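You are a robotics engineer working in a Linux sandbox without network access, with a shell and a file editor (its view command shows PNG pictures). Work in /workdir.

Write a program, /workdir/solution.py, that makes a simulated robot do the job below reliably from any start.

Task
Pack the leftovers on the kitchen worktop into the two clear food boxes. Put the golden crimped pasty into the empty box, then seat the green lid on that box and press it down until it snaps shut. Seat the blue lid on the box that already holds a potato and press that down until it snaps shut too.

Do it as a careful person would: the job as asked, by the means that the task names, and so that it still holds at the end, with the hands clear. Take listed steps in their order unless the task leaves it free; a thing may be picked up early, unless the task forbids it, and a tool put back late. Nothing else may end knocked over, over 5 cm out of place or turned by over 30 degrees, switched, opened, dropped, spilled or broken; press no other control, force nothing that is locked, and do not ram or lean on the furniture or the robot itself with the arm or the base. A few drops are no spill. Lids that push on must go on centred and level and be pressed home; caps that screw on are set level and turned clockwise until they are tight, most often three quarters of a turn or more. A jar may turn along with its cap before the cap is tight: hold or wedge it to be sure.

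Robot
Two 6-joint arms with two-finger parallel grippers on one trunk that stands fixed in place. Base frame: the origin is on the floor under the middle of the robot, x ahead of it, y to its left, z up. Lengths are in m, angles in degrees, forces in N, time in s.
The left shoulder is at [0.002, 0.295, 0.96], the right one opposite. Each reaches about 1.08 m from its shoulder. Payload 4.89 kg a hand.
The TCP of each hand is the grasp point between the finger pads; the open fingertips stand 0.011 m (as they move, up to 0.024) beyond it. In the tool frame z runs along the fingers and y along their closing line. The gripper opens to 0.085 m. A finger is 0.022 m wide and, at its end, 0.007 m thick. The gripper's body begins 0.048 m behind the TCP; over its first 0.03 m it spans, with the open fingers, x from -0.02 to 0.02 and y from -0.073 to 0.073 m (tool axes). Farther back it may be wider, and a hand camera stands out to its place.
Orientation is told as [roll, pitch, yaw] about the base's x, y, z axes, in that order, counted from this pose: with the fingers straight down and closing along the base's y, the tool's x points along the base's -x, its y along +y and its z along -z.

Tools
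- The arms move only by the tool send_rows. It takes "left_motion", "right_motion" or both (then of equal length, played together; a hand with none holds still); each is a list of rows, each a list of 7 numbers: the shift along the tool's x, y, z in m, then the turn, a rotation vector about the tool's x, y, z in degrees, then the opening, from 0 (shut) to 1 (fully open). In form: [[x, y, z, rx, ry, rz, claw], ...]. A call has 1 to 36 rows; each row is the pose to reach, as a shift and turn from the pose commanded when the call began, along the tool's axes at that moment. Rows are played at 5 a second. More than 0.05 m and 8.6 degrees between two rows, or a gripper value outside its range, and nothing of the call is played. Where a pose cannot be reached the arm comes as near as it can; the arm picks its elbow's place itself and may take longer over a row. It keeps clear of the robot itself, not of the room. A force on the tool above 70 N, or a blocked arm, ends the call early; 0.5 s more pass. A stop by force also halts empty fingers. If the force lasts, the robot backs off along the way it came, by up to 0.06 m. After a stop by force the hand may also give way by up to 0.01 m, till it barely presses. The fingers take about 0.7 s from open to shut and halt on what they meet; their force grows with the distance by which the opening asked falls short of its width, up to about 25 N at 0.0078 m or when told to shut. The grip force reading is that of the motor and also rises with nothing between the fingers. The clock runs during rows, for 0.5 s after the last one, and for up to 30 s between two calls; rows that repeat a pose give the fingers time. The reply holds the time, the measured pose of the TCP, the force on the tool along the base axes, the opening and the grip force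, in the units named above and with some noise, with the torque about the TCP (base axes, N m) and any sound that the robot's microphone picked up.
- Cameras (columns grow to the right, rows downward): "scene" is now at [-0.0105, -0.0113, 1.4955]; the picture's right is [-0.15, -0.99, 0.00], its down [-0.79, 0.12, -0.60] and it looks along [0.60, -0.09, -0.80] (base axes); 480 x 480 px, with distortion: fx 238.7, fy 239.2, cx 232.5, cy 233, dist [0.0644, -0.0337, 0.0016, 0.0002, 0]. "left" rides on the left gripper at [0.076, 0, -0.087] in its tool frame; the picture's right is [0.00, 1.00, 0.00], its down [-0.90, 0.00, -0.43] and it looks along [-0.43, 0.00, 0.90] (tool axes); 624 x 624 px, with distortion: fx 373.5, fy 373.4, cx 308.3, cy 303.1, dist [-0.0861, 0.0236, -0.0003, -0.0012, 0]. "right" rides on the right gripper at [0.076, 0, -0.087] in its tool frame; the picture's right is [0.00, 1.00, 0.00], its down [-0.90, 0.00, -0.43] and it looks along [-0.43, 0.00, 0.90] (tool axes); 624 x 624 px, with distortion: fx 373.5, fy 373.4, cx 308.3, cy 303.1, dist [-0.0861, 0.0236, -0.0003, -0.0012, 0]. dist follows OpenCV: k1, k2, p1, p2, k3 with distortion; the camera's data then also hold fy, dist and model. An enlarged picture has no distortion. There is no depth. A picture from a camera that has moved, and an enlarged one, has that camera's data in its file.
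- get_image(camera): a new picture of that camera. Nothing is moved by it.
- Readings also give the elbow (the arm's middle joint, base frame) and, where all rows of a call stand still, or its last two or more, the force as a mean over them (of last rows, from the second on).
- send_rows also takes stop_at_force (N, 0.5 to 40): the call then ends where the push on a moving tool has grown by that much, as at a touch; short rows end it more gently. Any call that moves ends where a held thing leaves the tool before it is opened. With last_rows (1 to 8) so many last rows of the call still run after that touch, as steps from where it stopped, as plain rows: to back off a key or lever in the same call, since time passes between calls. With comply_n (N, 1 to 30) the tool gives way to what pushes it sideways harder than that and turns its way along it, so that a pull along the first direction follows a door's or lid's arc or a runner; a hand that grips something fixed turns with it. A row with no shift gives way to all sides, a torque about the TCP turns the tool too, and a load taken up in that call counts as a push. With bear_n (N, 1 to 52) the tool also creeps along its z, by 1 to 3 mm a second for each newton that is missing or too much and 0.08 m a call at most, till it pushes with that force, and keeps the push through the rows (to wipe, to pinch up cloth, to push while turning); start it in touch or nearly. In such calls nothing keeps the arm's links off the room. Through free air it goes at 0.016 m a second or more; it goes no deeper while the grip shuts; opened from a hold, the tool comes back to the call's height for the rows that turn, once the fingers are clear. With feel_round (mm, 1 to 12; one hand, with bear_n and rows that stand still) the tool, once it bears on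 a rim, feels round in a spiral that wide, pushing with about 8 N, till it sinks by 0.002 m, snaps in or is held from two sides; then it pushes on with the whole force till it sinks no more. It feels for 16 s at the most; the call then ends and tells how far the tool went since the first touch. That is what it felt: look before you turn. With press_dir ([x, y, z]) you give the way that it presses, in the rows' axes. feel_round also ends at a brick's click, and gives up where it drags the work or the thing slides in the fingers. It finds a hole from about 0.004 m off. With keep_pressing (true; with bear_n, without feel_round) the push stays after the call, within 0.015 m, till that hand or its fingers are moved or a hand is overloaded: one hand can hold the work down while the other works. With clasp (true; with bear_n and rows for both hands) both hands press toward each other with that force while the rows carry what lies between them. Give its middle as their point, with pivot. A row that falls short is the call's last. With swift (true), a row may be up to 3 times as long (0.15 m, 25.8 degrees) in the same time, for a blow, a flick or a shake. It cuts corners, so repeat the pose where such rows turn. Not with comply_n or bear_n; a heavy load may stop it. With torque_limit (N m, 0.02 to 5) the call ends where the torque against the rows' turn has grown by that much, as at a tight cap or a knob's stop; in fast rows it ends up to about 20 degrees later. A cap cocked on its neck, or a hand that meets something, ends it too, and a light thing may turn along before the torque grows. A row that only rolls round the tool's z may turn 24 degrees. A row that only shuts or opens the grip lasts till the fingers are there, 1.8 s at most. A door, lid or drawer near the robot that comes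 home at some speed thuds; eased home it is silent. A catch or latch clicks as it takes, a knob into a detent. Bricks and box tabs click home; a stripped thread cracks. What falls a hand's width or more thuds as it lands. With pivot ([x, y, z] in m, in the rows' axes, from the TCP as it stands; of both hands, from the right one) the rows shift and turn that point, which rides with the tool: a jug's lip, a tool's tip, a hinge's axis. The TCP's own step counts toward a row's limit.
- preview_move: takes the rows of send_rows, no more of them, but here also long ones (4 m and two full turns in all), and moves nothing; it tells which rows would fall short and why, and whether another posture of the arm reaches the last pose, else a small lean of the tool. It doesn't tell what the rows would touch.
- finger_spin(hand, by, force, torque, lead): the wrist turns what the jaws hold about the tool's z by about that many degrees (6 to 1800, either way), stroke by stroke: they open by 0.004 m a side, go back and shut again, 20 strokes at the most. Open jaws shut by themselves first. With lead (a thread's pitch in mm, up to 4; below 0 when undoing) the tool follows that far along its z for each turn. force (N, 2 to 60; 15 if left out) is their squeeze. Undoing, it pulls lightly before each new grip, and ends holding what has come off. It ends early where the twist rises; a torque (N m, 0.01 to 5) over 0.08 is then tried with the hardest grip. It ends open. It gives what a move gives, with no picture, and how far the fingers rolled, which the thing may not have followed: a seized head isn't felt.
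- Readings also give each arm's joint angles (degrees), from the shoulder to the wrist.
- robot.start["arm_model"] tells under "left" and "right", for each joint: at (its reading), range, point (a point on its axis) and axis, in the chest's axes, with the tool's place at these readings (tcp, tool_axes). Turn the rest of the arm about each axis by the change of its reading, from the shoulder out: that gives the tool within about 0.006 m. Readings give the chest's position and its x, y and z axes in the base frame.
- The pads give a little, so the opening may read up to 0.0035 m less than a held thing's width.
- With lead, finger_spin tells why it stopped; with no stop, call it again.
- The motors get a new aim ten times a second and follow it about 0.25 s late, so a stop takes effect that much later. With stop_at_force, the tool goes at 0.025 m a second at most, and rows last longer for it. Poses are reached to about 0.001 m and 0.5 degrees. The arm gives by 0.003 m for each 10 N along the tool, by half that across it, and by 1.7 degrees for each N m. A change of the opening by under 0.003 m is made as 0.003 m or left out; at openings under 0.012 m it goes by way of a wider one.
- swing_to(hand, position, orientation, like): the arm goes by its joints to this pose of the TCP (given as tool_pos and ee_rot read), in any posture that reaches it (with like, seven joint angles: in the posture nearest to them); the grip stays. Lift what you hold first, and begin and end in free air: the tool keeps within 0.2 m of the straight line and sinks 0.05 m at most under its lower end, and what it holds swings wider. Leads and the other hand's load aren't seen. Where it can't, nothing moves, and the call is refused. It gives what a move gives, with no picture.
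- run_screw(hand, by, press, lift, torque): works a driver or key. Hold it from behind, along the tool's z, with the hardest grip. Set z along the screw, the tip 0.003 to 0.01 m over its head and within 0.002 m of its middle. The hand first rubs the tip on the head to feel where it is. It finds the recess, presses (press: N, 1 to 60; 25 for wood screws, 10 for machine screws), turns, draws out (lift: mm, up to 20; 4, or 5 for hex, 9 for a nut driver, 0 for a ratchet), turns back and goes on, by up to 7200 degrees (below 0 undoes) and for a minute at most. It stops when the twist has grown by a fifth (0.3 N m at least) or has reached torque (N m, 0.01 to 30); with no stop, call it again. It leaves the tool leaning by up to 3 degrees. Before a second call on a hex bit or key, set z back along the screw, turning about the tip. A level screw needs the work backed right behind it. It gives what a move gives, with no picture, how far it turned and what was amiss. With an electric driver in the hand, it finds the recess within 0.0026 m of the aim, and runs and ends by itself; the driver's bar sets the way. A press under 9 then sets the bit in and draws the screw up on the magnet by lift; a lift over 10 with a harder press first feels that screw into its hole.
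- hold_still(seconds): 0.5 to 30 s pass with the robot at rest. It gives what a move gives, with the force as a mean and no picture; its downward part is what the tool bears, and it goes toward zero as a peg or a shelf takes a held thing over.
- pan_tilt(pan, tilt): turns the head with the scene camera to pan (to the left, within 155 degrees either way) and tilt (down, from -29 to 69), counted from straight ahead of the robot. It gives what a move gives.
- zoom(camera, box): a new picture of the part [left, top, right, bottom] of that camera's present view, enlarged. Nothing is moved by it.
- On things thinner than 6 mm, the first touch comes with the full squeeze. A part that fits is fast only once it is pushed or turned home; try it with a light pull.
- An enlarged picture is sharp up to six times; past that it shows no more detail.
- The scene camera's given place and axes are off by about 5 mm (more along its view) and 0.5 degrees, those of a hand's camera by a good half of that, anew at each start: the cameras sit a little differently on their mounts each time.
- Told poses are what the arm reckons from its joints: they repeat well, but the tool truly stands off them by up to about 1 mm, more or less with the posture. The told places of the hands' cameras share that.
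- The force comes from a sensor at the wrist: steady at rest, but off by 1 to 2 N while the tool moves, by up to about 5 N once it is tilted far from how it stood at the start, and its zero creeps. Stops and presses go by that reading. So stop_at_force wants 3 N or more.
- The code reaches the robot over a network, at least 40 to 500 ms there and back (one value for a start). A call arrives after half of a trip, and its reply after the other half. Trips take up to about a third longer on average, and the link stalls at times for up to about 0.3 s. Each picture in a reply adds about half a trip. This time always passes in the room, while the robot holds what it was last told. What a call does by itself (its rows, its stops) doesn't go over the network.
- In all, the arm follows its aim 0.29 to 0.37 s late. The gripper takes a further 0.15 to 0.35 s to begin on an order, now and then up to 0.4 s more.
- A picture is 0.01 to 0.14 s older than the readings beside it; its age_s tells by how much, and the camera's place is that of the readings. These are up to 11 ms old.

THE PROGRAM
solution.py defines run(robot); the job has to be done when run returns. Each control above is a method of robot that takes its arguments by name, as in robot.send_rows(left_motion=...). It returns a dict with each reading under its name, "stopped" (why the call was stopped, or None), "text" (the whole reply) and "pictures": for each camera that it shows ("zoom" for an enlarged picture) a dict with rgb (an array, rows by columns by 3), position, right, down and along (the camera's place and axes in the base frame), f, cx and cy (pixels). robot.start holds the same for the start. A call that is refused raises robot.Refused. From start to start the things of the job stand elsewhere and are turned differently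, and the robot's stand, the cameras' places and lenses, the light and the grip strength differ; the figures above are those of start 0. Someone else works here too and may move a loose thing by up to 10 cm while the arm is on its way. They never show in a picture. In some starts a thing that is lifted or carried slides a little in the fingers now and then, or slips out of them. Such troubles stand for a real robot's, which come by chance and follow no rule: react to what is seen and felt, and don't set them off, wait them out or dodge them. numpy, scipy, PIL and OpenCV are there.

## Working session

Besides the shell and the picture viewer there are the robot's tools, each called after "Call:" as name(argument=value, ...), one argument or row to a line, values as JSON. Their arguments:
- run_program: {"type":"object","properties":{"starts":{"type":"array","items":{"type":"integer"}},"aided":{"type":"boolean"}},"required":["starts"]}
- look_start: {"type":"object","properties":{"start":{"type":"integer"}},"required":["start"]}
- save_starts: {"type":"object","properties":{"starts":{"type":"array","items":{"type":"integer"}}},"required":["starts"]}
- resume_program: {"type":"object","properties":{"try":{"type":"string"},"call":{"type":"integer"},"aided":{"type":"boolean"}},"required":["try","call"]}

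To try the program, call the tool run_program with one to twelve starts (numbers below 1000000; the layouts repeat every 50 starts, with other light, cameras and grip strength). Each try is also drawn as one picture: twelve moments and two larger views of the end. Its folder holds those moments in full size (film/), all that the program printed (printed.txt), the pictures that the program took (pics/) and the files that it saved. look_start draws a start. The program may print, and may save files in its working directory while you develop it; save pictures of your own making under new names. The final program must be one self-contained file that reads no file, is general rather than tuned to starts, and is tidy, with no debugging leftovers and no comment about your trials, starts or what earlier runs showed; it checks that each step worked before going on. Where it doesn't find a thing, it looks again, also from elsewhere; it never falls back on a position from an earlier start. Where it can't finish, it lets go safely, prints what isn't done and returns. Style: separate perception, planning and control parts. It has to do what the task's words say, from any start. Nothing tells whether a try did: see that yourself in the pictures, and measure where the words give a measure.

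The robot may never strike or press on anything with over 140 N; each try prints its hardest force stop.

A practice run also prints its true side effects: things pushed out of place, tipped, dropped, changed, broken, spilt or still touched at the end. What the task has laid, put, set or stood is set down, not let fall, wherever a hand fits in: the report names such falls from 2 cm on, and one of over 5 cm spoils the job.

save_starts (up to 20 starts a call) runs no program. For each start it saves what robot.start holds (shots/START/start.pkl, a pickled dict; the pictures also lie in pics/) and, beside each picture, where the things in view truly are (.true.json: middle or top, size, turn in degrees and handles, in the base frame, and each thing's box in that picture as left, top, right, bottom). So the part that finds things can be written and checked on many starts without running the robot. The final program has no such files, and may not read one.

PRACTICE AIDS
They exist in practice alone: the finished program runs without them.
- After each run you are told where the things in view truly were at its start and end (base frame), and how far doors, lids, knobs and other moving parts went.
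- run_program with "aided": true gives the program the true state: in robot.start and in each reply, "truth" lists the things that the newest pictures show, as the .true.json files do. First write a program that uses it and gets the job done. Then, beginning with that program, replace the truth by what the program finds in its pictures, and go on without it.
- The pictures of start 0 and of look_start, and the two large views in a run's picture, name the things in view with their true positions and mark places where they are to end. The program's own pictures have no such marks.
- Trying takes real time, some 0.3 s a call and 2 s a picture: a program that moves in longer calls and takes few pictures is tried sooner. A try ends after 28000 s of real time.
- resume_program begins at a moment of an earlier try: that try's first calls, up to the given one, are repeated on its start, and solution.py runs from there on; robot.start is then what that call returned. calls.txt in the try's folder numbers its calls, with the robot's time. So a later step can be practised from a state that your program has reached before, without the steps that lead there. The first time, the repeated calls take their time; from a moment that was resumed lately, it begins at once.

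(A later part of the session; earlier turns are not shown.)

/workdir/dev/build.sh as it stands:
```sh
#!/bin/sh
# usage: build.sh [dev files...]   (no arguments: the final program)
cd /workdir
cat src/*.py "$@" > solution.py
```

```bash
cd /workdir; cat src/d_arm.py; sed -n 1,230p src/e_job.py
```

```text
# ======================================================================================
# Control
# ======================================================================================

class Setback(Exception):
    """A step did not turn out as planned; the graver that is, the less often it is begun anew."""

    def __init__(self, reason, gravity=1):
        super().__init__(reason)
        self.gravity = gravity


class Arm:
    """Moves one hand; every call starts from the pose that was last measured."""

    def __init__(self, robot, side):
        self.robot, self.side = robot, side
        self.reply = robot.start
        self.model = ArmModel(robot.start["arm_model"][side], robot.start["chest position"])
        self.opening = FULL_OPENING
        self.snapped = False  # whether a snap has been heard since this was last cleared

    def reading(self, name):
        return np.asarray(self.reply[f"{self.side}_{name}"])

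    @property
    def pose(self):
        pose = shift(*self.reading("tool_pos"))
        pose[:3, :3] = Rotation.from_euler("xyz", self.reading("ee_rot"), degrees=True).as_matrix()
        return pose @ FINGERS_DOWN

    @property
    def gap(self):
        return float(self.reading("finger_gap"))

    @property
    def holding(self):
        return self.reading("grasp_force") > 1.5 and self.gap > 0.0005

    @property
    def raised(self):
        return self.pose[2, 3] > TRAVEL_HEIGHT + 0.05

    def height_over(self, pose):
        return self.pose[2, 3] - pose[2, 3]

    def distance_to(self, pose):
        return np.linalg.norm(self.pose[:3, 3] - pose[:3, 3])

    def _send(self, steps, openings, **options):
        rows = [[*map(float, step[:3, 3]), *map(float, rotation_vector(step)),
                 float(np.clip(opening / FULL_OPENING, 0.0, 1.0))]
                for step, opening in zip(steps, openings)]
        self.reply = self.robot.send_rows(**{f"{self.side}_motion": rows}, **options)
        self.snapped |= "snap" in (self.reply.get("heard") or "")
        return self.reply["stopped"]

    def follow(self, poses, **options):
        """Play the poses; returns why the robot stopped early, or None."""
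        origin = self.pose
        for first in range(0, len(poses), 36):
            part = poses[first:first + 36]
            stopped = self._send([relative(origin, pose) for pose in part],
                                 [self.opening] * len(part), **options)
            if "leant on" in self.reply["text"]:
                self.model.bumps.append(self.model.posture(self.pose))
                return "the arm brushed against something"
            if stopped:
                return stopped
            if "out of reach" in self.reply["text"]:
                return "a pose was out of reach"
            origin = part[-1]
        return None

    def move(self, *waypoints, step=0.04):
        """Go by the waypoints and come to rest at the last."""
        poses = [self.pose]
        for waypoint in waypoints:
            poses += self.model.path(poses[-1], waypoint, step)
        stopped = self.follow(poses[1:] + poses[-1:])
        if stopped:
            raise Setback(stopped)

    def settle(self, goal):
        """Go a short way and correct what the joints' friction leaves undone."""
        for _ in range(3):
            self.move(goal, step=0.01)
            if self.distance_to(goal) < 0.0004:
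                break

    def rise(self):
        self.move(shift(z=HOVER) @ self.pose, step=0.005)

    def travel(self, goal, step=0.04, height=TRAVEL_HEIGHT):
        """Go up to the height, across, and down to the goal. Where the forearm would come low
        enough to meet the clutter, it is lowered bit by bit."""
        start, end = (self.model.drawn_in(at_height(pose, height)) for pose in (self.pose, goal))
        across = map(self.model.drawn_in, self.model.path(start, end, 0.95 * step))
        lifts = np.arange(WORKTOP + 0.2 - self.model.posture(goal).height, 0.0, -0.004)
        stops = [self.model.drawn_in(shift(z=lift) @ goal) for lift in lifts] + [goal]
        self.move(start, *across, stops[0], step=step)
        for stop in stops[1:]:
            self.move(stop)

    def feel(self, goal, step=0.0015, force=3.0):
        """Creep toward the goal; True if something stopped the hand, twice at one place."""
        touched_at = None
        for _ in range(8):
            poses = self.model.path(self.pose, goal, step)
            stopped = self.follow(poses, stop_at_force=force)
            if not stopped:
                return False
            if "as much as was asked" not in stopped:
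                raise Setback(stopped)
            if touched_at is not None and self.distance_to(touched_at) < 0.0007:
                return True
            touched_at, step = self.pose, min(step, 0.001)
        return True

    def grip(self, *openings):
        """Drive the fingers through the openings while the arm holds still."""
        openings = openings + openings[-1:] * 2
        self.opening = openings[-1]
        self._send([np.eye(4)] * len(openings), openings)

    def press(self, limit):
        """Press down harder and harder till something snaps, up to the limit."""
        rest = self.reading("wrist_force")[2]
        for _ in range(15):
            step = relative(self.pose, shift(z=-0.001) @ self.pose)
            stopped = self._send([step, step @ step, step @ step @ step], [self.opening] * 3)
            if self.snapped or stopped or self.reading("wrist_force")[2] - rest > limit:
                break


class Eyes:
    """Takes the pictures, and keeps what is known of the hand cameras' mounts."""

    HEAD_TILES = [(left, 0.31, 0.35) for left in (0.02, 0.325, 0.63)]
    HAND_TILES = [(left, top, 0.52) for left, top in product((0.0, 0.48), repeat=2)]

    def __init__(self, robot):
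        self.robot = robot
        self.mounts = {}

    def view(self, camera):
        picture = self.robot.get_image(camera=camera)["pictures"][camera]
        return View.of(picture, self.mounts.get(camera, np.eye(4)))

    def calibrate(self, arm, spot):
        views = []
        for pose in calibration_viewpoints(arm.model, spot):
            arm.travel(pose)
            views.append(self.view(arm.side))
        self.mounts[arm.side] = mount_correction(views)

    def panorama(self, camera, pan):
        """All the worktop within reach, pieced together from enlarged pictures."""
        if camera == "scene":
            self.robot.pan_tilt(pan=pan, tilt=42)
        size = len(self.robot.start["pictures"][camera]["rgb"])
        views = []
        for left, top, side in self.HEAD_TILES if camera == "scene" else self.HAND_TILES:
            box = [int(size * edge) for edge in (left, top, left + side, top + side)]
            views.append(View.of(self.robot.zoom(camera=camera, box=box)["pictures"]["zoom"]))
        return Overhead(views, (0.72, 0.01 * pan, WORKTOP + 0.02), (0.52, 0.65), 0.0015)

    def close_up(self, arm, centre, hidden=()):
        view = self.view(arm.side)
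        for body in (*apply(arm.pose, finger_solids(arm.gap)), *hidden):
            view.hide(body)
        return Overhead([view], centre, 0.18, 0.0005)


class Load(NamedTuple):
    thing: Thing
    hold: np.ndarray    # the tool's pose in its frame
    refuge: np.ndarray  # where it can be set down


class Packer:
    """The steps of the job. One arm works at a time while the other rests."""

    PATIENCE = 30
    PRESS_LIMIT = 52.0
    PASTY_GRIP = 4.0  # enough to carry it, too little to dent it
    SEAT_OFFSETS = (0.0, 0.0, 0.0015, -0.0015, 0.0, 0.003, -0.003)  # lengthwise, tried in turn

    def __init__(self, robot):
        self.troubles = (Setback, robot.Refused)
        self.arms = {side: Arm(robot, side) for side in ("left", "right")}
        self.models = {side: arm.model for side, arm in self.arms.items()}
        self.arm = self.arms["right"]
        self.eyes = Eyes(robot)
        self.places = {}
        self.homes = {}
        self.worktop = None
        self.load = None
        self.aims = {lid: cycle(self.SEAT_OFFSETS) for lid in LIDS}

    # ---- taking turns

    def park(self, arm):
        rest = arm.model.rest_pose()
        if self.places and not arm.raised:
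            arm.travel(arm.model.above(hub_of(self.places)))
            arm.travel(rest)
        elif arm.distance_to(rest) > 0.01:
            arm.move(rest)

    def use(self, side):
        """Make this the working arm."""
        if self.arm.side != side:
            self.park(self.arm)
        self.arm = self.arms[side]
        if self.arm.raised:
            self.arm.travel(self.arm.model.above(hub_of(self.places)))
        if side not in self.eyes.mounts:
            self.eyes.calibrate(self.arm, hub_of(self.places))

    def transfer(self, thing, box):
        return plan_transfer(self.models, thing, box, self.places, self.arm.side)

    def choose_arm(self, thing, box):
        transfer = self.transfer(thing, box)
        upright = shift(*self.places[thing][:3, 3]) @ FINGERS_DOWN
        nearest = max(self.models, key=lambda side: self.models[side].posture(upright).spare)
        self.use(transfer.side or nearest)

    # ---- looking

    def survey(self, *things):
        """Sight things from afar, from further places as long as one of them is doubtful."""
        for arm in self.arms.values():
            self.park(arm)
        best = dict.fromkeys(things, NOTHING)
        for camera, pan in (("scene", 0), ("left", 0), ("right", 0), ("scene", 30), ("scene", -30)):
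            doubtful = [thing for thing in things if best[thing].support < 0.76]
            if not doubtful:
                break
            overhead = self.eyes.panorama(camera, pan)
            for thing in doubtful:
                sighting = recognise(overhead, thing, thing.rests[:1], self.places)
                best[thing] = best_of([best[thing], sighting])
            if camera == "scene" and pan == 0 and not self.places:
                self.worktop = BareWorktop(overhead, {thing: best[thing].pose for thing in things})
        return best

    def likely_places(self, thing):
        """Where to look for a thing, in turn: at its last place and round about that, where it
        seems to be from afar, and where the boxes would hide it."""
        last = self.places[thing]
        yield last
        for angle in (0, 120, 240):
            yield levelled(last) @ turn(z=angle) @ shift(y=0.05)
        sighting = self.survey(thing)[thing]
        if sighting.support > 0.5:
            yield sighting.pose
        for box in BOXES:
            yield shift(x=0.1) @ at_height(self.places[box], 0.0) @ thing.rests[0]

    def note(self, thing, place):
        """A box that has gone farther than a shove sends it was put there, and belongs there."""
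        if thing in BOXES and (thing not in self.homes or apart(place, self.places[thing]) > 0.042):
            self.homes[thing] = place
        self.places[thing] = place

    def look_at(self, thing, place):
        target = levelled(place @ shift(z=thing.widest))
        self.use(self.arm.side)
        self.arm.travel(viewpoint(self.arm.model, target))
        if self.arm.opening < FULL_OPENING:
            self.arm.grip(FULL_OPENING)
        return self.eyes.close_up(self.arm, target[:3, 3])

    def inspect(self, thing):
        """Measure a thing from close above, following it if it has been moved."""
        for expected in self.likely_places(thing):
            for _ in range(3):
                overhead = self.look_at(thing, expected)
                sighting = recognise(overhead, thing, thing.rests, self.places)
                if not sighting.convincing:
                    break
                if sighting.visible > 0.9 or apart(sighting.pose, expected) < 0.003:
                    self.note(thing, sighting.pose)
                    return overhead
                expected = sighting.pose
        raise Setback(f"the {thing.name} is not to be found", gravity=10)

    def check_load(self):
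        """Make sure that the load still lies in the fingers as it was gripped; return its pose."""
        arm, (thing, hold, _) = self.arm, self.load
        if not arm.holding:
            raise Setback(f"the {thing.name} has slipped out")
        expected = arm.pose @ np.linalg.inv(hold)
        overhead = self.eyes.close_up(arm, apply(expected, (0.0, 0.0, thing.widest)))
        pinched = apply(hold, (0.0, 0.0, fingertip_reach(arm.gap) - 0.002))
        play, limit = (HELD_ACROSS, 0.01) if thing is PASTY else (HELD_BY_THE_RIM, 0.006)
        sighting = fit_outline(overhead, thing, expected, play, pinched)
        slide = relative(expected, sighting.pose)
        if sighting.convincing and max(abs(slide[0, 3]), 0.0005 * tilt_of(slide)) > limit:
            self.load = self.load._replace(hold=relative(sighting.pose, arm.pose))
            raise Setback(f"the {thing.name} has slid in the fingers")
        return expected

    def pasty_is_packed(self):
        sighting = recognise(self.inspect(PASTY_BOX), PASTY, PASTY.rests, self.places)
        overhang = outside_box(apply(sighting.pose, PASTY.solid), self.places[PASTY_BOX]).max()
        return sighting.support > 0.55 and overhang < 0.008

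    # ---- carrying

    def pick_up(self, thing, box):
        """Measure a thing and lift it in a hold that suits its box."""
        for _ in range(8):
            self.inspect(thing)
            if thing in LIDS and overturned(self.places[thing]):
                self.turn_over(thing)
                continue
            transfer = self.transfer(thing, box)
            if transfer.side == self.arm.side:
                break
            if transfer.side:
                self.use(transfer.side)
            else:
                self.shift_free(thing, box)
        else:
            raise Setback(f"the {thing.name} cannot be gripped where it lies", gravity=10)
        arm, place = self.arm, self.places[thing]
        if thing not in self.homes or not slanted(place) and place[2, 3] < WORKTOP + 0.05:
            self.homes[thing] = place
        if thing is PASTY:
            self.grip_pasty(transfer.grasp)
        else:
            self.grip_rim(thing, transfer.grasp)
        hold = relative(place, at_height(transfer.grasp, arm.pose[2, 3]))
        self.load = Load(thing, hold, self.homes[thing])
        arm.rise()
        if slanted(place):
            level = levelled(place) @ self.load.hold
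            over = shift(*arm.pose[:3, 3] - level[:3, 3]) @ level
            arm.travel(arm.model.drawn_in(at_height(over, TRAVEL_HEIGHT)), step=0.01)
        if not arm.holding:
            raise Setback(f"the {thing.name} did not come along")

    def shift_free(self, thing, box):
        stroke = plan_stroke(self.models, thing, box, self.places, self.arm.side)
        if not stroke.side:
            raise Setback(f"the {thing.name} can neither be gripped nor shifted", gravity=10)
        self.use(stroke.side)
        arm, ahead = self.arm, stroke.way / np.linalg.norm(stroke.way)
        self.touch_down(stroke.start, stroke.opening, stroke.opening, on_ground=thing in LIDS)
        arm.feel(shift(*stroke.way + 0.01 * ahead) @ arm.pose, step=0.003, force=6.0)
        arm.move(shift(*-0.005 * ahead) @ arm.pose)
        arm.rise()
        self.places[thing] = shift(*stroke.way) @ self.places[thing]

    def turn_over(self, lid):
        """Right a lid that lies on its back, if there is room for that where it lies."""
        turning = plan_turn(self.models, lid, self.places, self.worktop, 0.01)
        if not turning.side:
            self.take_into_the_open(lid)
            return
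        self.use(turning.side)
        self.grip_tab(lid, turning.grasp)
```

```bash
cd /workdir; sed -n 230,460p src/e_job.py; cat dev/e12.py dev/cap.py dev/trace.py dev/rec.py; cat dev/tr.sh dev/sum.sh
```

```text
        self.grip_tab(lid, turning.grasp)
        tools = self.places[lid] @ turning_over(lid, turning.hold, 25) @ turning.hold
        self.arm.move(*tools)
        self.arm.grip(0.005, 0.01, 0.015)
        self.arm.move(tools[-1] @ shift(z=-0.07), step=0.004)

    def take_into_the_open(self, lid):
        spot, carry = plan_clearing(self.models, lid, self.places, self.worktop, self.arm.side)
        if not carry.side:
            raise Setback(f"there is no room to turn the {lid.name} over", gravity=10)
        self.use(carry.side)
        self.grip_tab(lid, carry.grasp)
        self.load = Load(lid, carry.hold, spot)
        self.arm.rise()
        self.set_down()

    def touch_down(self, grasp, opening, width, on_ground, up=(0.0, 0.0, 1.0)):
        """Come down on a grasp. Where there is firm ground under it, feel for that and stand so
        that the fingers just clear it as they close to the width."""
        arm, up = self.arm, np.asarray(up)
        contact = grasp @ shift(z=on_ground * (fingertip_reach(width) - fingertip_reach(opening)))
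        arm.opening = opening
        arm.travel(arm.model.drawn_in(shift(*(HOVER + 0.015) * up) @ contact))
        if not arm.feel(shift(*HOVER * up) @ contact):
            arm.feel(shift(*-(0.008 if on_ground else 0.0005) * up) @ contact)
        error = (arm.pose - contact)[:3, 3] @ up
        if not -0.005 < error < 0.002:
            raise Setback("the fingers did not come down where they should", gravity=3)
        arm.settle(shift(*(error + 0.0005) * up) @ grasp)

    def grip_pasty(self, grasp):
        arm = self.arm
        on_its_foot = self.places[PASTY][2, 3] < WORKTOP + 0.005
        self.touch_down(grasp, FULL_OPENING, PASTY_WIDTH, on_its_foot)
        arm.grip(0.081, 0.0775, 0.074)
        for opening in PASTY_WIDTH - np.arange(0.001, 0.009, 0.001):
            arm.grip(opening + 0.004)  # the fingers make no step of less than 3 mm
            arm.grip(opening)
            if arm.reading("grasp_force") >= self.PASTY_GRIP:
                return
        raise Setback("the fingers missed the pasty")

    def grip_tab(self, lid, grasp):
        self.touch_down(grasp, 0.022, 0.0, on_ground=False, up=-self.places[lid][:3, 2])
        self.arm.grip(*np.linspace(0.018, 0.0, 5))
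        if not self.arm.holding:
            raise Setback("the fingers missed the lid's tab", gravity=3)

    def grip_rim(self, lid, grasp):
        firm = backed(lid, grasp, self.places)
        self.touch_down(grasp, RIM_OPENING, LID_RIM_WIDTH, firm, up=self.places[lid][:3, 2])
        self.arm.grip(*np.linspace(RIM_OPENING, 0.0, 10)[1:])
        if abs(self.arm.gap - LID_RIM_WIDTH) > 0.002:
            raise Setback("the fingers missed the lid's rim")

    def bring_over(self, box):
        """Carry the load to its box, look at both once more, and return the seat."""
        arm, load = self.arm, self.load
        for _ in range(4):
            expected = self.places[box]
            cost, seat = best_seat(arm.model, load.thing, load.hold, box, self.places)
            if np.isinf(cost):
                break
            peek = arm.model.drawn_in(peek_pose(load.thing, seat, load.hold))
            arm.travel(peek, height=peek[2, 3])
            carried = apply(self.check_load(), load.thing.solid)
            overhead = self.eyes.close_up(arm, apply(expected, (0.0, 0.0, BOX_HEIGHT)), [carried])
            sighting = fit_outline(overhead, box, expected)
            if not sighting.convincing:
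                sighting = recognise_box(overhead, box, self.places)
            if not sighting.convincing:
                break
            if apart(sighting.pose, expected) < 0.002:
                return seat
            self.note(box, sighting.pose)
        raise Setback(f"the {box.name} is no longer where it was")

    def release(self):
        """Open just enough to let go, and draw the fingers up."""
        arm = self.arm
        if self.load:
            lying = arm.pose @ np.linalg.inv(self.load.hold)
            rest = min(self.load.thing.rests, key=lambda rest: abs(rest[2, 3] - lying[2, 3]))
            self.places[self.load.thing] = at_height(levelled(lying), rest[2, 3])
        self.load = None
        if arm.gap < RIM_OPENING:
            arm.grip(*arm.gap + np.array([0.004, 0.008, 0.012]))
        else:
            arm.grip(*[arm.gap + 0.003] * 5)
        if arm.pose[2, 3] < TRAVEL_HEIGHT - HOVER:
            arm.rise()

    def set_down(self):
        """Lay what is still held on the worktop, and free the fingers."""
        arm, load = self.arm, self.load
        if load and arm.holding:
            tool = load.refuge @ load.hold
            if apart(arm.pose, tool) > 0.005:
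                arm.travel(shift(z=HOVER) @ tool)
            arm.feel(tool)
        self.release()

    # ---- the steps

    def find_things(self):
        sightings = self.survey(PASTY, *BOXES, *LIDS)
        for thing, sighting in sightings.items():
            if sighting.support < 0.5:
                raise Setback(f"the {thing.name} is not to be seen", gravity=10)
        self.places = {thing: sighting.pose for thing, sighting in sightings.items()}
        for model in self.models.values():
            model.worktop = self.worktop

    def pack_pasty(self):
        """The fingers do not fit into the box beside the pasty, so they go down to its rim."""
        self.choose_arm(PASTY, PASTY_BOX)
        if self.pasty_is_packed():
            return
        self.pick_up(PASTY, PASTY_BOX)
        arm = self.arm
        seat = self.bring_over(PASTY_BOX)
        carried = arm.pose @ np.linalg.inv(self.load.hold)
        over = shift(*seat[:2, 3] - carried[:2, 3]) @ arm.pose
        tips = apply(over, finger_solids(arm.gap)[0])[:, 2].min()
        at_rim = shift(z=WORKTOP + BOX_HEIGHT - tips) @ over
        arm.move(over, shift(z=0.012) @ at_rim, step=0.005)
        arm.feel(shift(z=-0.002) @ at_rim)
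        if arm.height_over(at_rim) > 0.006:
            raise Setback("the pasty does not go into the box")
        self.release()
        if not self.pasty_is_packed():
            raise Setback("the pasty is not in the box")

    def seat_lid(self, lid, box):
        """Hook the held side over the rim, nudge the box square with it, and lower it level."""
        arm, hold = self.arm, self.load.hold
        seat = self.bring_over(box) @ shift(x=next(self.aims[lid]))
        pose = partial(hooked, seat, hold)
        arm.move(pose(0.008, 0.0, -0.022), step=0.015)
        arm.settle(pose(0.008, 9.0, -0.012))
        if arm.feel(pose(0.008, 9.0, 0.003)):
            raise Setback(f"the {lid.name} caught on the rim")
        arm.move(pose(-0.005, 9.0, 0.003), pose(-0.0042, 9.0, 0.003), pose(-0.0042, 8.0, 0.007),
                 pose(-0.0042, 3.0, 0.007), step=0.002)
        self.check_load()
        seated = seat @ shift(y=-0.0042 * np.sign(hold[1, 3])) @ hold
        arm.move(shift(z=0.002) @ seated, step=0.002)
        arm.feel(shift(z=-0.004) @ seated)
        if abs(arm.height_over(seated)) > 0.002:
            raise Setback(f"the {lid.name} does not lie on the box")
        self.release()

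    def press_lid(self, lid):
        self.inspect(lid)
        arm = self.arm
        press = plan_press(arm.model, self.places[lid], arm.pose)
        arm.grip(0.0)
        arm.travel(shift(z=0.015) @ press)
        if not arm.feel(shift(z=-0.005) @ press) or arm.height_over(press) > 0.002:
            raise Setback(f"the {lid.name} is not seated")
        arm.press(self.PRESS_LIMIT)
        arm.move(shift(z=HOVER) @ press, step=0.005)
        if not arm.snapped:
            raise Setback(f"the {lid.name} did not snap")

    def close_box(self, lid, box):
        self.choose_arm(lid, box)
        if outside_box(self.places[lid][None, :3, 3], self.places[box])[0] > LID_HALF[1]:
            self.inspect(box)
        self.pick_up(lid, box)
        self.arm.snapped = False
        self.seat_lid(lid, box)
        self.press_lid(lid)

    def put_back(self, lid, box):
        """Draw a shut box back by its lid's rim if the work has shoved it aside."""
        for _ in range(4):
            self.note(box, at_height(self.places[lid], WORKTOP))
            place, home = self.places[box], self.homes[box]
            if apart(place, home) < 0.015 and abs(box.turned(place, home)) < 12.0:
                return
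            self.inspect(lid)
            way = shift(*home[:3, 3]) @ turn(z=box.turned(place, home)) @ shift(*-place[:3, 3])
            slide = plan_slide(self.models, lid, way, self.places, self.arm.side)
            if not slide.side:
                break
            if slide.side == self.arm.side and apart(self.places[lid], place) < 0.003:
                self.grip_rim(lid, slide.grasp)
                self.arm.feel(way @ self.arm.pose, step=0.003, force=6.0)
                self.release()
                self.inspect(lid)
            self.use(slide.side)
        raise Setback(f"the {box.name} is out of place")

    def withdraw(self):
        self.park(self.arm)

    def attempt(self, step):
        """Do a step, beginning it anew after each setback; True once it has worked."""
        upset, patience = self.load is not None, self.PATIENCE
        while patience > 0:
            try:
                if upset:
                    self.set_down()
                step()
                return True
            except self.troubles as trouble:
                print("Setback:", trouble)
                upset, patience = True, patience - getattr(trouble, "gravity", 3)
        return False


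def run(robot):
    packer = Packer(robot)
    steps = [("find the things", packer.find_things),
             ("put the pasty into the empty box", packer.pack_pasty)]
    steps += [(f"shut the {box.name} with the {lid.name}", partial(packer.close_box, lid, box))
              for lid, box in zip(LIDS, BOXES)]
    steps += [(f"leave the {box.name} in its place", partial(packer.put_back, lid, box))
              for lid, box in zip(LIDS, BOXES)]
    while steps and packer.attempt(steps[0][1]):
        steps.pop(0)
    if not packer.attempt(packer.withdraw):
        steps.append(("take the hands clear", packer.withdraw))
    for name, _ in steps:
        print("Not done:", name)
# ---- dev: blue lid only, with practice drops askew on the rim and over the edge
_bring=Packer.bring_over; _pack=Packer.pack_pasty; _close=Packer.close_box; _back=Packer.put_back
far=lambda s:s.places[POTATO_BOX][0,3]>.8
Packer.pack_pasty=lambda s:_pack(s) if far(s) else None
Packer.close_box=lambda s,l,b:_close(s,l,b) if far(s) or l is BLUE_LID else None
Packer.put_back=lambda s,l,b:_back(s,l,b) if far(s) or l is BLUE_LID else None
def bring(self,box):
    arm,load=self.arm,self.load
    if TODO and not far(self):
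        off,up=TODO.pop(0)
        cost,seat=best_seat(arm.model,load.thing,load.hold,box,self.places)
        p=shift(x=off,y=RNG.uniform(-.004,.004),z=up)@seat@load.hold
        arm.travel(p)
        arm.grip(arm.gap+.012)
        _say('DROP offset %.3f up %.3f'%(off,up))
        raise Setback('practice drop')
    return _bring(self,box)
Packer.bring_over=bring
_run2=run
def print(*a,**k):
    if 'file' in k: _print(*a,**k)
    else:
        _say('PRINT',*a)
        if a[0]=='Not done:' or 'leant' in str(a): _print(*a)
def run(robot):
    global TODO,RNG
    RNG=np.random.default_rng(int(robot.start['pictures']['scene']['rgb'].sum()))
    TODO=[(-RNG.uniform(.014,.028),.015),(RNG.uniform(.015,.03),.02),(RNG.uniform(.03,.043),.02),(.066,.06)]
    _run2(robot)
# ---- dev: cap on simulated time
class TimeUp(BaseException): pass
_send0=Arm._send
def _send1(self,*a,**k):
    if self.reply.get('t',0)>CAP: raise TimeUp()
    return _send0(self,*a,**k)
Arm._send=_send1
_run3=run
def run(robot):
    try: _run3(robot)
    except TimeUp: _print('TIME UP'); _say('TIME UP')
CAP=560


# ---- dev tracing
def _p(pose): return '[%.4f %.4f %.4f y%.1f t%.1f]'%(*pose[:3,3],yaw_of(pose),tilt_of(pose))
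def _rel(a,b):
    r=relative(a,b); return '(%.1f %.1f %.1f mm; %.1f %.1f %.1f deg)'%(*(r[:3,3]*1e3),*rotation_vector(r))
def _wrap(cls,name,after):
    f=getattr(cls,name)
    def g(self,*a,**k):
        r=f(self,*a,**k); after(self,r,*a); return r
    setattr(cls,name,g)
def _say(*a):
    with open('trace.txt','a') as f: print('[%d]'%R.n,*a,file=f)
def _st(a): return 'z %.4f gap %.4f g %.1f F %s'%(a.pose[2,3],a.gap,a.reading('grasp_force'),a.reading('wrist_force'))
def _dw(a,goal): return np.round((a.pose[:3,3]-goal[:3,3])*1e3,1)
_wrap(Arm,'feel',lambda s,r,goal,*a:_say('feel',r,_dw(s,goal),_st(s)))
_wrap(Arm,'grip',lambda s,r,*a:_say('grip %.4f'%a[-1],_st(s)))
_wrap(Arm,'settle',lambda s,r,goal:_say('settle',_dw(s,goal),_st(s)))
_wrap(Arm,'press',lambda s,r,*a:_say('press',r,_st(s)))
def _truth(thing,pose):
    n={'clear':'food box','golden':'pasty'}.get(thing.colour,'lid')
    ts=[t for t in R.truth if t['name']==n]
    if not ts: return ''
    t=min(ts,key=lambda t:np.linalg.norm(np.array(t['centre'][:2])-pose[:2,3]))
    return 'TRUE %s y%s t%s %s'%(t['centre'],t.get('yaw'),t.get('tilt'),t.get('foot_top_z'))
_rec=recognise
def recognise(o,thing,*a):
    s=_rec(o,thing,*a); _say('see',thing.name,'%.2f/%.2f'%(s.support,s.visible),_p(s.pose),_truth(thing,s.pose)); return s
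_fit=fit_outline
import sys
def fit_outline(*a,**k):
    s=_fit(*a,**k); who=sys._getframe(1).f_code.co_name
    if not who.startswith('<') and who not in('search','recognise','fit_slanted'):
        thing=[x for x in a if isinstance(x,Thing)][0]; pose=[x for x in a if isinstance(x,np.ndarray) and x.shape==(4,4)][0]
        _say(who,thing.name,'%.2f/%.2f'%(s.support,s.visible),_rel(pose,s.pose),_p(s.pose),_truth(thing,s.pose))
    return s
_run=run
_print=print
def print(*a,**k):
    _print(*a,**k)
    if 'file' not in k: _say('PRINT',*a)
for _n in('pack_pasty','shift_free','pick_up','seat_lid','press_lid','set_down','turn_over','put_back'):
    _wrap(Packer,_n,lambda s,r,*a,_n=_n:_say('DONE',_n,s.arm.side,'lean %.0f'%lean_of(s.arm.pose)))
def run(robot):
    global R
    R=Recorder(robot)
    try: _run(R)
    except Setback as e: print('SETBACK',e)
    for t in R.truth:
        if t['name'] in('pasty','lid','food box'): _say('END',t['name'],t['centre'],t.get('yaw'),t.get('tilt'),t.get('foot_top_z'))
# ---- dev harness: records pictures' meta data and truth
import json, time
class Recorder:
    def __init__(s, robot):
        s._r=robot; s.start=robot.start; s.Refused=robot.Refused; s.meta=[]; s.tag=''; s.last=robot.start; s.truth=robot.start.get('truth',[]); s.n=0
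    def __getattr__(s, name):
        f=getattr(s._r,name)
        def call(**kw):
            r=f(**kw); s.n+=1
            if 'left_tool_pos' in r: s.last=r
            if r.get('truth') and r.get('pictures'): s.truth=r['truth']
            for k in r:
                if 'leant' in k or k=='heard' or 'out of reach' in k: print('  [%d]'%s.n,k,r[k])
            if r.get('stopped') and 'as much as' not in r['stopped']: print('  [%d] STOP'%s.n,r['stopped'][:90])
            for c in r.get('pictures',{}):
                cam=kw.get('camera',c)
                s.meta.append(dict(tag=s.tag,call=s.n,cam=cam,kind=c,truth=[t for t in r.get('truth',[]) if t['name'] in('pasty','lid','food box')],
                    reading={k:v for k,v in s.last.items() if k.startswith(cam+'_')}))
                json.dump(s.meta,open('meta.json','w'))
            return r
        return call
def true_pose(t):
    z={'pasty':t['centre'][2]-0.0175,'food box':0.93,'lid':t['centre'][2]+0.0085}[t['name']]
    return shift(t['centre'][0],t['centre'][1],z)@turn(z=t['yaw'])
#!/bin/sh
# tr.sh run from to : compact trace
awk -F'[][]' -v a=$2 -v b=$3 '$2>=a && $2<=b' /workdir/runs/$1/trace.txt | grep -v -e fit_slanted -e settle -e 'grip 0.08' -e 'grip 0.07[14]0' | sed -e 's/box for the pasty/Ebox/; s/box with the potato/Pbox/; s/stopped in row//; s/; the commanded.*//; s/ F \[.*//; s/ \[[0-9.]*, [0-9.]*\]$//; s/0\.9300 //; s/ t0\.0\]/]/' | cut -c1-170
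#!/bin/sh
# compact story of a run: drops, setbacks, first sighting after them
for r in "$@"; do echo "== $r"; awk '/DROP|Setback|Not done/{if($0!~/practice/)print; w=1; next} /DONE (shift|pack|press|turn)|TIME/{print; w=/shift|turn/} / see (pasty|green|blue).*TRUE/{if(w)print; w=0}' /workdir/runs/$r/trace.txt | sed -e 's/PRINT Setback: //; s/stopped in row//; s/; the commanded.*//; s/ \[[0-9.]*, [0-9.]*\]$//; s/\[[0-9.-]* [0-9.-]* \([0-9.]*\) y/[\1 y/' | cut -c1-130 | head -${N:-40}; done
```

```bash
cd /workdir; dev/build.sh; python3 -c "import solution"; ls runs | sed 's/.*start//' | sort -n | uniq -c | tr '\n' ' '
```

```text
     18 0       2 1       2 2       3 3       8 4       2 5       4 6      10 7       6 8       4 9       4 10       2 11       6 12       8 13       1 14       2 15       1 16       1 17       1 18       3 19       1 20       4 21       1 22       1 23       1 24       2 25       1 26       3 30       2 31       1 58       1 111 
```

Call:
run_program(
  starts=[26,27,28,29],
  aided=false,
)

```text
start 26: the program ran to its end; ended at 278 s after 127 calls; force stops 0; side effects: none; picture: runs/051_start26/film.png
truly, at the start (base frame, m): pasty middle [0.775, -0.211, 0.947], turned 176.0 degrees; food box middle [0.653, -0.05, 0.96], turned -41.0 degrees; food box middle [0.49, 0.063, 0.96], turned -94.0 degrees; baking potato middle [0.49, 0.063, 0.959], turned -94.0 degrees; lid middle [0.511, 0.232, 0.948], turned -94.0 degrees; lid middle [0.456, -0.276, 0.948], turned -94.0 degrees
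truly, at the end (base frame, m): pasty middle [0.646, -0.054, 0.962], turned 143.0 degrees; food box middle [0.651, -0.05, 0.96], turned -42.0 degrees; food box middle [0.494, 0.063, 0.96], turned -94.0 degrees; third cooker-side wall cupboard cupboard door middle [0.708, -0.31, 1.678], turned to 0.0 degrees (shut 0.0, open 94.0)
truly, parts that move: third cooker-side wall cupboard cupboard door turns from 0 (shut) to 94 (open) degrees: 0 at the start, 0 to 0 on the way, 0 at the end; top north units drawer slides from 0 (shut) to 475 (open) mm: 0 at the start, 0 to 0 on the way, 0 at the end; dial turns from 0 (shut) to 355 (open) degrees: 0 at the start, 0 to 0 on the way, 0 at the end; second north units drawer slides from 0 (shut) to 475 (open) mm: 0 at the start, 0 to 0 on the way, 0 at the end; pressure cooker stop button slides from 0 (shut) to 3 (open) mm: -0 at the start, -0 to -0 on the way, -0 at the end; pressure cooker lid catch slides from 0 (shut) to 20 (open) mm: 0 at the start, 0 to 0 on the way, 0 at the end; pressure cooker start button slides from 0 (shut) to 3 (open) mm: -0 at the start, -0 to -0 on the way, -0 at the end

start 27: the program ran to its end; ended at 324 s after 146 calls; force stops 0; side effects: none; picture: runs/051_start27/film.png
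truly, at the start (base frame, m): pasty middle [0.809, 0.234, 0.947], turned -64.0 degrees; food box middle [0.706, -0.047, 0.96], turned 2.0 degrees; food box middle [0.504, 0.206, 0.96], turned -86.0 degrees; lid middle [0.52, -0.133, 0.948], turned -86.0 degrees; baking potato middle [0.504, 0.206, 0.959], turned -86.0 degrees; lid middle [0.502, 0.377, 0.948], turned -86.0 degrees
truly, at the end (base frame, m): pasty middle [0.708, -0.037, 0.962], turned 6.0 degrees; food box middle [0.705, -0.043, 0.96], turned 2.0 degrees; food box middle [0.508, 0.202, 0.96], turned -85.0 degrees; second cooker-side wall cupboard cupboard door middle [0.748, 0.213, 1.678], turned to 0.0 degrees (shut 0.0, open 94.0)
truly, parts that move: second cooker-side wall cupboard cupboard door turns from 0 (shut) to 94 (open) degrees: 0 at the start, 0 to 0 on the way, 0 at the end; top north units drawer slides from 0 (shut) to 475 (open) mm: 0 at the start, 0 to 0 on the way, 0 at the end; dial turns from 0 (shut) to 355 (open) degrees: 0 at the start, 0 to 0 on the way, 0 at the end; second north units drawer slides from 0 (shut) to 475 (open) mm: 0 at the start, 0 to 0 on the way, 0 at the end; third north units drawer slides from 0 (shut) to 475 (open) mm: 0 at the start, 0 to 0 on the way, 0 at the end; pressure cooker stop button slides from 0 (shut) to 3 (open) mm: -0 at the start, -0 to -0 on the way, -0 at the end; pressure cooker lid catch slides from 0 (shut) to 20 (open) mm: 0 at the start, 0 to 0 on the way, 0 at the end; pressure cooker start button slides from 0 (shut) to 3 (open) mm: -0 at the start, -0 to -0 on the way, -0 at the end
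Setback: the fingers did not come down where they should

start 28: the program ran to its end; ended at 285 s after 134 calls; force stops 0; side effects: none; picture: runs/051_start28/film.png
truly, at the start (base frame, m): pasty middle [0.743, 0.13, 0.947], turned -126.0 degrees; food box middle [0.641, -0.168, 0.96], turned 12.0 degrees; food box middle [0.522, 0.1, 0.96], turned -96.0 degrees; baking potato middle [0.522, 0.1, 0.959], turned -96.0 degrees; lid middle [0.55, 0.268, 0.948], turned -96.0 degrees; lid middle [0.475, -0.237, 0.948], turned -96.0 degrees
truly, at the end (base frame, m): pasty middle [0.642, -0.168, 0.962], turned -163.0 degrees; food box middle [0.641, -0.163, 0.96], turned 12.0 degrees; food box middle [0.526, 0.099, 0.96], turned -96.0 degrees; third cooker-side wall cupboard cupboard door middle [0.726, -0.281, 1.678], turned to 0.0 degrees (shut 0.0, open 94.0)
truly, parts that move: third cooker-side wall cupboard cupboard door turns from 0 (shut) to 94 (open) degrees: 0 at the start, 0 to 0 on the way, 0 at the end; top north units drawer slides from 0 (shut) to 475 (open) mm: 0 at the start, 0 to 0 on the way, 0 at the end; dial turns from 0 (shut) to 355 (open) degrees: 0 at the start, 0 to 0 on the way, 0 at the end; second north units drawer slides from 0 (shut) to 475 (open) mm: 0 at the start, 0 to 0 on the way, 0 at the end; pressure cooker stop button slides from 0 (shut) to 3 (open) mm: -0 at the start, -0 to -0 on the way, -0 at the end; pressure cooker lid claw slides from 0 (shut) to 20 (open) mm: 0 at the start, 0 to 0 on the way, 0 at the end; third north units drawer slides from 0 (shut) to 475 (open) mm: 0 at the start, 0 to 0 on the way, 0 at the end; pressure cooker lid catch slides from 0 (shut) to 20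 (open) mm: 0 at the start, 0 to 0 on the way, 0 at the end

start 29: the program ran to its end; ended at 369 s after 180 calls; force stops 0; side effects: none; picture: runs/051_start29/film.png
truly, at the start (base frame, m): pasty middle [0.815, 0.028, 0.947], turned 25.0 degrees; food box middle [0.675, -0.107, 0.96], turned 96.0 degrees; food box middle [0.491, 0.075, 0.96], turned -91.0 degrees; lid middle [0.505, 0.245, 0.948], turned -91.0 degrees; baking potato middle [0.491, 0.075, 0.959], turned -91.0 degrees; baking potato middle [0.686, 0.291, 0.954], turned -91.0 degrees; lid middle [0.474, -0.264, 0.948], turned -91.0 degrees; pressure cooker lid catch middle [0.686, 0.551, 1.181], slid to 0.0 (shut 0.0, open 0.02); pressure cooker stop button middle [0.711, 0.534, 0.995], slid to -0.0 (shut 0.0, open 0.003); dial middle [0.865, 0.237, 0.978], turned to 0.0 degrees (shut 0.0, open 355.0); pressure cooker start button middle [0.68, 0.581, 0.995], slid to -0.0 (shut 0.0, open 0.003)
truly, at the end (base frame, m): pasty middle [0.683, -0.104, 0.962], turned -88.0 degrees; food box middle [0.678, -0.105, 0.96], turned 97.0 degrees; food box middle [0.503, 0.077, 0.96], turned -91.0 degrees; third cooker-side wall cupboard cupboard door middle [0.727, -0.287, 1.678], turned to 0.0 degrees (shut 0.0, open 94.0)
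truly, parts that move: pressure cooker lid catch slides from 0 (shut) to 20 (open) mm: 0 at the start, 0 to 0 on the way, 0 at the end; pressure cooker stop button slides from 0 (shut) to 3 (open) mm: -0 at the start, -0 to -0 on the way, -0 at the end; dial turns from 0 (shut) to 355 (open) degrees: 0 at the start, 0 to 0 on the way, 0 at the end; pressure cooker start button slides from 0 (shut) to 3 (open) mm: -0 at the start, -0 to -0 on the way, -0 at the end; third cooker-side wall cupboard cupboard door turns from 0 (shut) to 94 (open) degrees: 0 at the start, 0 to 0 on the way, 0 at the end; top north units drawer slides from 0 (shut) to 475 (open) mm: 0 at the start, 0 to 0 on the way, 0 at the end; second north units drawer slides from 0 (shut) to 475 (open) mm: 0 at the start, 0 to 0 on the way, 0 at the end
Setback: stopped in row 4 (left hand): the held thing left the tool; the commanded pose is now the measured one
Setback: stopped in row 13 (left hand): the held thing left the tool; the commanded pose is now the measured one
```

View /workdir/runs/051_start29/film.png

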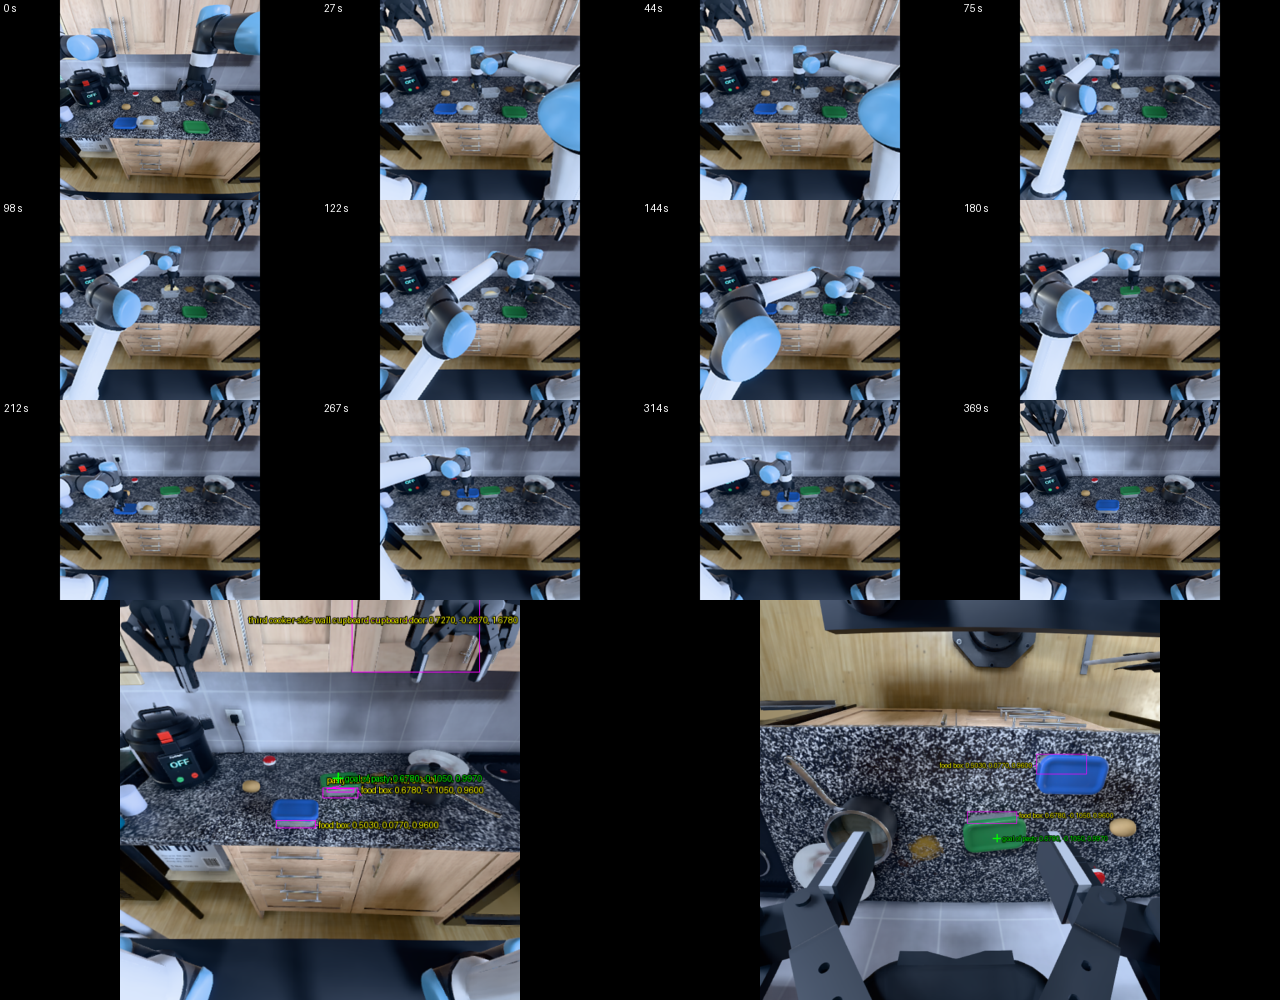

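```bash
cd /workdir; for r in runs/051_*; do echo $r; grep -c . $r/calls.txt; grep -i -c snap $r/calls.txt; done; head -20 runs/051_start27/calls.txt | cut -c1-200; cp -r src /tmp/src_051; cat dev/t31.py; cat dev/ed.py
```

```text
runs/051_start26
127
0
runs/051_start27
146
0
runs/051_start28
134
0
runs/051_start29
180
0
1 1.9 s send_rows
2 3.9 s send_rows
3 5.2 s pan_tilt
4 5.2 s zoom
5 5.3 s zoom
6 5.4 s zoom
7 15.0 s send_rows
8 18.2 s send_rows
9 18.3 s get_image
10 21.8 s send_rows
11 21.9 s get_image
12 23.6 s send_rows
13 23.7 s get_image
14 27.2 s send_rows
15 27.2 s get_image
16 33.7 s send_rows
17 33.8 s get_image
18 40.8 s send_rows
19 40.8 s get_image
20 46.8 s send_rows
from lay import *
import time,re
def worktop(run):
    M=run_pics('/workdir/runs/'+run)
    o=Overhead([View.of(load_pic(m['file'])) for m in M[:3]],(0.72,0,WORKTOP+.02),(.52,.65),.0015)
    Q={}
    for l,th in zip([l for l in open(f'/workdir/runs/{run}/trace.txt') if ' see ' in l],(PASTY,*BOXES,*LIDS)):
        g=re.search(r'\[(\S+) (\S+) (\S+) y(\S+) t',l); Q[th]=shift(*[float(g[i]) for i in(1,2,3)])@turn(z=float(g[4]))
    return BareWorktop(o,Q)
if __name__=='__main__':
    ms,P,R,st=layout(13); w=worktop('047_start13')
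    for m in ms.values(): m.worktop=w
    print('pan',apply(R,(.18,-.54,0)))
    for dx in (0,.03,.06):
        p=dict(P); p[PASTY]=shift(-dx)@P[PASTY]
        t=time.time(); k=plan_stroke(ms,PASTY,PASTY_BOX,p,'right'); print(k.side,k.cost,k.opening,lean_of(k.start),k.way,np.round(ms[k.side].posture(k.start),3),np.round(ms[k.side].posture(shift(*k.way)@k.start),3),time.time()-t)
    P[GREEN_LID]=P[PASTY_BOX]@shift(z=LID_SEAT)
    k=plan_transfer(ms,BLUE_LID,POTATO_BOX,P,'right'); print(k.cost,k.side)
    k=plan_stroke(ms,BLUE_LID,POTATO_BOX,P,'right'); print(k.side,k.cost,k.opening,lean_of(k.start),k.way)
A='/workdir/src/a_head.py'; V='/workdir/src/b1_view.py'; B='/workdir/src/b2_plan.py'; C='/workdir/src/c_plan.py'; D='/workdir/src/d_arm.py'; E='/workdir/src/e_job.py'
def sub(path, old, new, n=1):
    s=open(path).read()
    assert s.count(old)==n, (path, old, s.count(old))
    open(path,'w').write(s.replace(old,new))
def between(path, a, b, new):
    s=open(path).read(); i=s.index(a); j=s.index(b,i)
    open(path,'w').write(s[:i]+new+s[j:])
```

```bash
cd /workdir; cat dev/lay.py; grep -n -E "see |PRINT|DROP|DONE" runs/050_start20/trace.txt | cut -c1-200 | head -70
```

```text
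from load import *
from util import truth,room
def layout(s):
    T=truth(s); st=pickle.load(open(f'/workdir/shots/{s}/start.pkl','rb'))
    ms={k:ArmModel(st['arm_model'][k],st['chest position']) for k in('left','right')}
    pa=[true_pose(t) for t in T if t['name']=='pasty']; bs=[true_pose(t) for t in T if t['name']=='food box']; ls=[true_pose(t) for t in T if t['name']=='lid']
    P={}
    if pa: P[PASTY]=at_height(pa[0],WORKTOP)
    if len(bs)==2:
        P[PASTY_BOX],P[POTATO_BOX]=bs; R=bs[1]@turn(z=90)
        P[GREEN_LID]=R@shift(-.011,-.34,LID_HEIGHT)@turn(z=90); P[BLUE_LID]=R@shift(.01,.17,LID_HEIGHT)@turn(z=90)
        for l in ls:
            k=GREEN_LID if relative(R,l)[1,3]<0 else BLUE_LID; P[k]=at_height(l,WORKTOP+LID_HEIGHT)
    else: R=None
    return ms,P,R,st
if __name__=='__main__':
  for s in range(35):
    ms,P,R,st=layout(s); o='%2d '%s; w='right'
    for k,b in ((PASTY,PASTY_BOX),(GREEN_LID,PASTY_BOX),(BLUE_LID,POTATO_BOX)):
        t=plan_transfer(ms,k,b,P,w)
        if np.isinf(t.cost):
            k=plan_stroke(ms,k,b,P,w); o+='| STROKE %s %.0f o%.2f l%.0f %s'%(k.side,k.cost,k.opening,lean_of(k.start),k.way); continue
        w=t.side; c,seat=best_seat(ms[w],k,t.hold,b,P)
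        o+='| %s %2.0f l%2.0f/%2.0f'%(t.side[0],t.cost,lean_of(t.hold),abs(1e3*apply(t.hold,(0,0,.025))[0]))
    if o.count('l 0/ 0')<3: print(o)
1:[6] see pasty 0.67/1.00 [0.7319 0.0121 0.9300 y-149.2 t0.0] TRUE [0.74, 0.003, 0.947] y-149.0 t0 [0.93, 0.965]
2:[6] see box for the pasty 0.84/1.00 [0.5920 0.0006 0.9300 y91.6 t0.0] TRUE [0.597, -0.01, 0.96] y-88.0 t0 [0.93, 0.991]
3:[6] see box with the potato 0.97/1.00 [0.5188 0.1768 0.9300 y90.9 t0.0] TRUE [0.521, 0.168, 0.96] y-88.0 t0 [0.93, 0.991]
4:[6] see green lid 1.00/1.00 [0.5163 -0.1608 0.9570 y91.1 t0.0] 
5:[6] see blue lid 0.92/1.00 [0.5244 0.3485 0.9570 y90.7 t0.0] 
6:[10] see pasty 0.94/1.00 [0.7436 -0.0012 0.9300 y-148.4 t0.0] TRUE [0.74, 0.003, 0.947] y-149.0 t0 [0.93, 0.965]
7:[21] see box with the potato 0.97/1.00 [0.5219 0.1670 0.9300 y91.8 t0.0] TRUE [0.521, 0.168, 0.96] y-88.0 t0 [0.93, 0.991]
8:[23] see blue lid 1.00/1.00 [0.5272 0.3374 0.9570 y91.7 t0.0] TRUE [0.526, 0.338, 0.948] y-88.0 t0 [0.94, 0.957]
9:[36] see blue lid 0.94/1.00 [0.5250 0.3377 0.9570 y91.8 t0.0] TRUE [0.526, 0.338, 0.948] y-88.0 t0 [0.94, 0.957]
14:[43] PRINT   [43] STOP stopped in row 6 (left hand): the held thing left the tool; the commanded pose is now the 
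15:[43] PRINT Setback: stopped in row 6 (left hand): the held thing left the tool; the commanded pose is now the measured one
17:[45] DONE set_down left lean 0
19:[48] see box with the potato 0.95/1.00 [0.5206 0.1679 0.9300 y91.8 t0.0] TRUE [0.521, 0.168, 0.96] y-88.0 t0 [0.93, 0.991]
20:[50] see blue lid 0.92/1.00 [0.5142 0.3381 0.9570 y91.3 t0.0] TRUE [0.515, 0.339, 0.948] y-89.0 t0 [0.94, 0.957]
25:[57] DONE pick_up left lean 0
26:[58] PRINT   [58] STOP stopped in row 9 (left hand): the held thing left the tool; the commanded pose is now the 
27:[58] PRINT Setback: stopped in row 9 (left hand): the held thing left the tool; the commanded pose is now the measured one
29:[60] DONE set_down left lean 0
31:[63] see blue lid 0.88/1.00 [0.5001 0.1752 1.0090 y88.5 t14.7] TRUE [0.503, 0.174, 1.001] y-92.0 t15 [0.973, 1.029]
36:[71] PRINT Setback: the fingers missed the lid's rim
38:[72] DONE set_down left lean 15
40:[75] see blue lid 0.86/1.00 [0.5026 0.1760 1.0097 y88.0 t14.2] TRUE [0.506, 0.175, 1.001] y-93.0 t14 [0.973, 1.029]
45:[83] PRINT Setback: the fingers missed the lid's rim
47:[84] DONE set_down left lean 14
49:[87] see blue lid 0.86/1.00 [0.5092 0.1808 1.0066 y86.3 t11.8] TRUE [0.511, 0.179, 1.0] y-94.0 t10 [0.974, 1.025]
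54:[97] DONE pick_up left lean 6
56:[99] DROP offset 0.016 up 0.020
57:[99] PRINT Setback: practice drop
59:[100] DONE set_down left lean 6
61:[103] see blue lid 0.89/1.00 [0.5386 0.1689 1.0022 y91.5 t11.2] TRUE [0.537, 0.169, 0.995] y91.0 t12 [0.977, 1.013]
66:[111] DONE pick_up left lean 0
68:[113] DROP offset 0.041 up 0.020
69:[113] PRINT Setback: practice drop
71:[114] DONE set_down left lean 0
73:[117] see blue lid 0.84/1.00 [0.5867 0.1696 0.9780 y92.0 t47.3] TRUE [0.58, 0.17, 0.972] y92.0 t48 [0.93, 1.014]
78:[125] PRINT   [125] STOP stopped in row 5 (left hand): the held thing left the tool; the commanded pose is now the 
79:[125] PRINT Setback: stopped in row 5 (left hand): the held thing left the tool; the commanded pose is now the measured one
81:[126] DONE set_down left lean 47
83:[129] see blue lid 0.97/1.00 [0.5856 0.1696 0.9781 y91.8 t47.4] TRUE [0.579, 0.17, 0.972] y92.0 t48 [0.93, 1.014]
86:[133] PRINT Setback: the fingers did not come down where they should
88:[135] DONE set_down left lean 0
90:[138] see blue lid 0.85/1.00 [0.5841 0.1683 0.9779 y92.0 t48.1] TRUE [0.577, 0.168, 0.972] y92.0 t49 [0.93, 1.015]
93:[144] PRINT Setback: the fingers did not come down where they should
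95:[146] DONE set_down left lean 0
97:[149] see blue lid 0.94/1.00 [0.5824 0.1710 0.9785 y91.4 t48.5] TRUE [0.576, 0.171, 0.973] y92.0 t50 [0.93, 1.015]
100:[154] PRINT Setback: the fingers did not come down where they should
102:[156] DONE set_down left lean 0
104:[159] see blue lid 0.99/1.00 [0.5820 0.1692 0.9777 y91.5 t48.0] TRUE [0.575, 0.169, 0.972] y92.0 t49 [0.93, 1.015]
107:[164] PRINT Setback: the fingers did not come down where they should
109:[166] DONE set_down left lean 0
111:[169] see blue lid 0.90/1.00 [0.5808 0.1683 0.9776 y91.6 t48.4] TRUE [0.574, 0.168, 0.972] y91.0 t49 [0.93, 1.015]
114:[175] PRINT Setback: the fingers did not come down where they should
116:[177] DONE set_down left lean 0
118:[180] see blue lid 0.88/1.00 [0.5793 0.1669 0.9776 y91.4 t48.9] TRUE [0.572, 0.167, 0.973] y91.0 t50 [0.93, 1.015]
119:[180] PRINT Setback: the blue lid can neither be gripped nor shifted
120:[182] PRINT Not done: shut the box with the potato with the blue lid
121:[182] PRINT Not done: leave the box for the pasty in its place
122:[182] PRINT Not done: leave the box with the potato in its place
```

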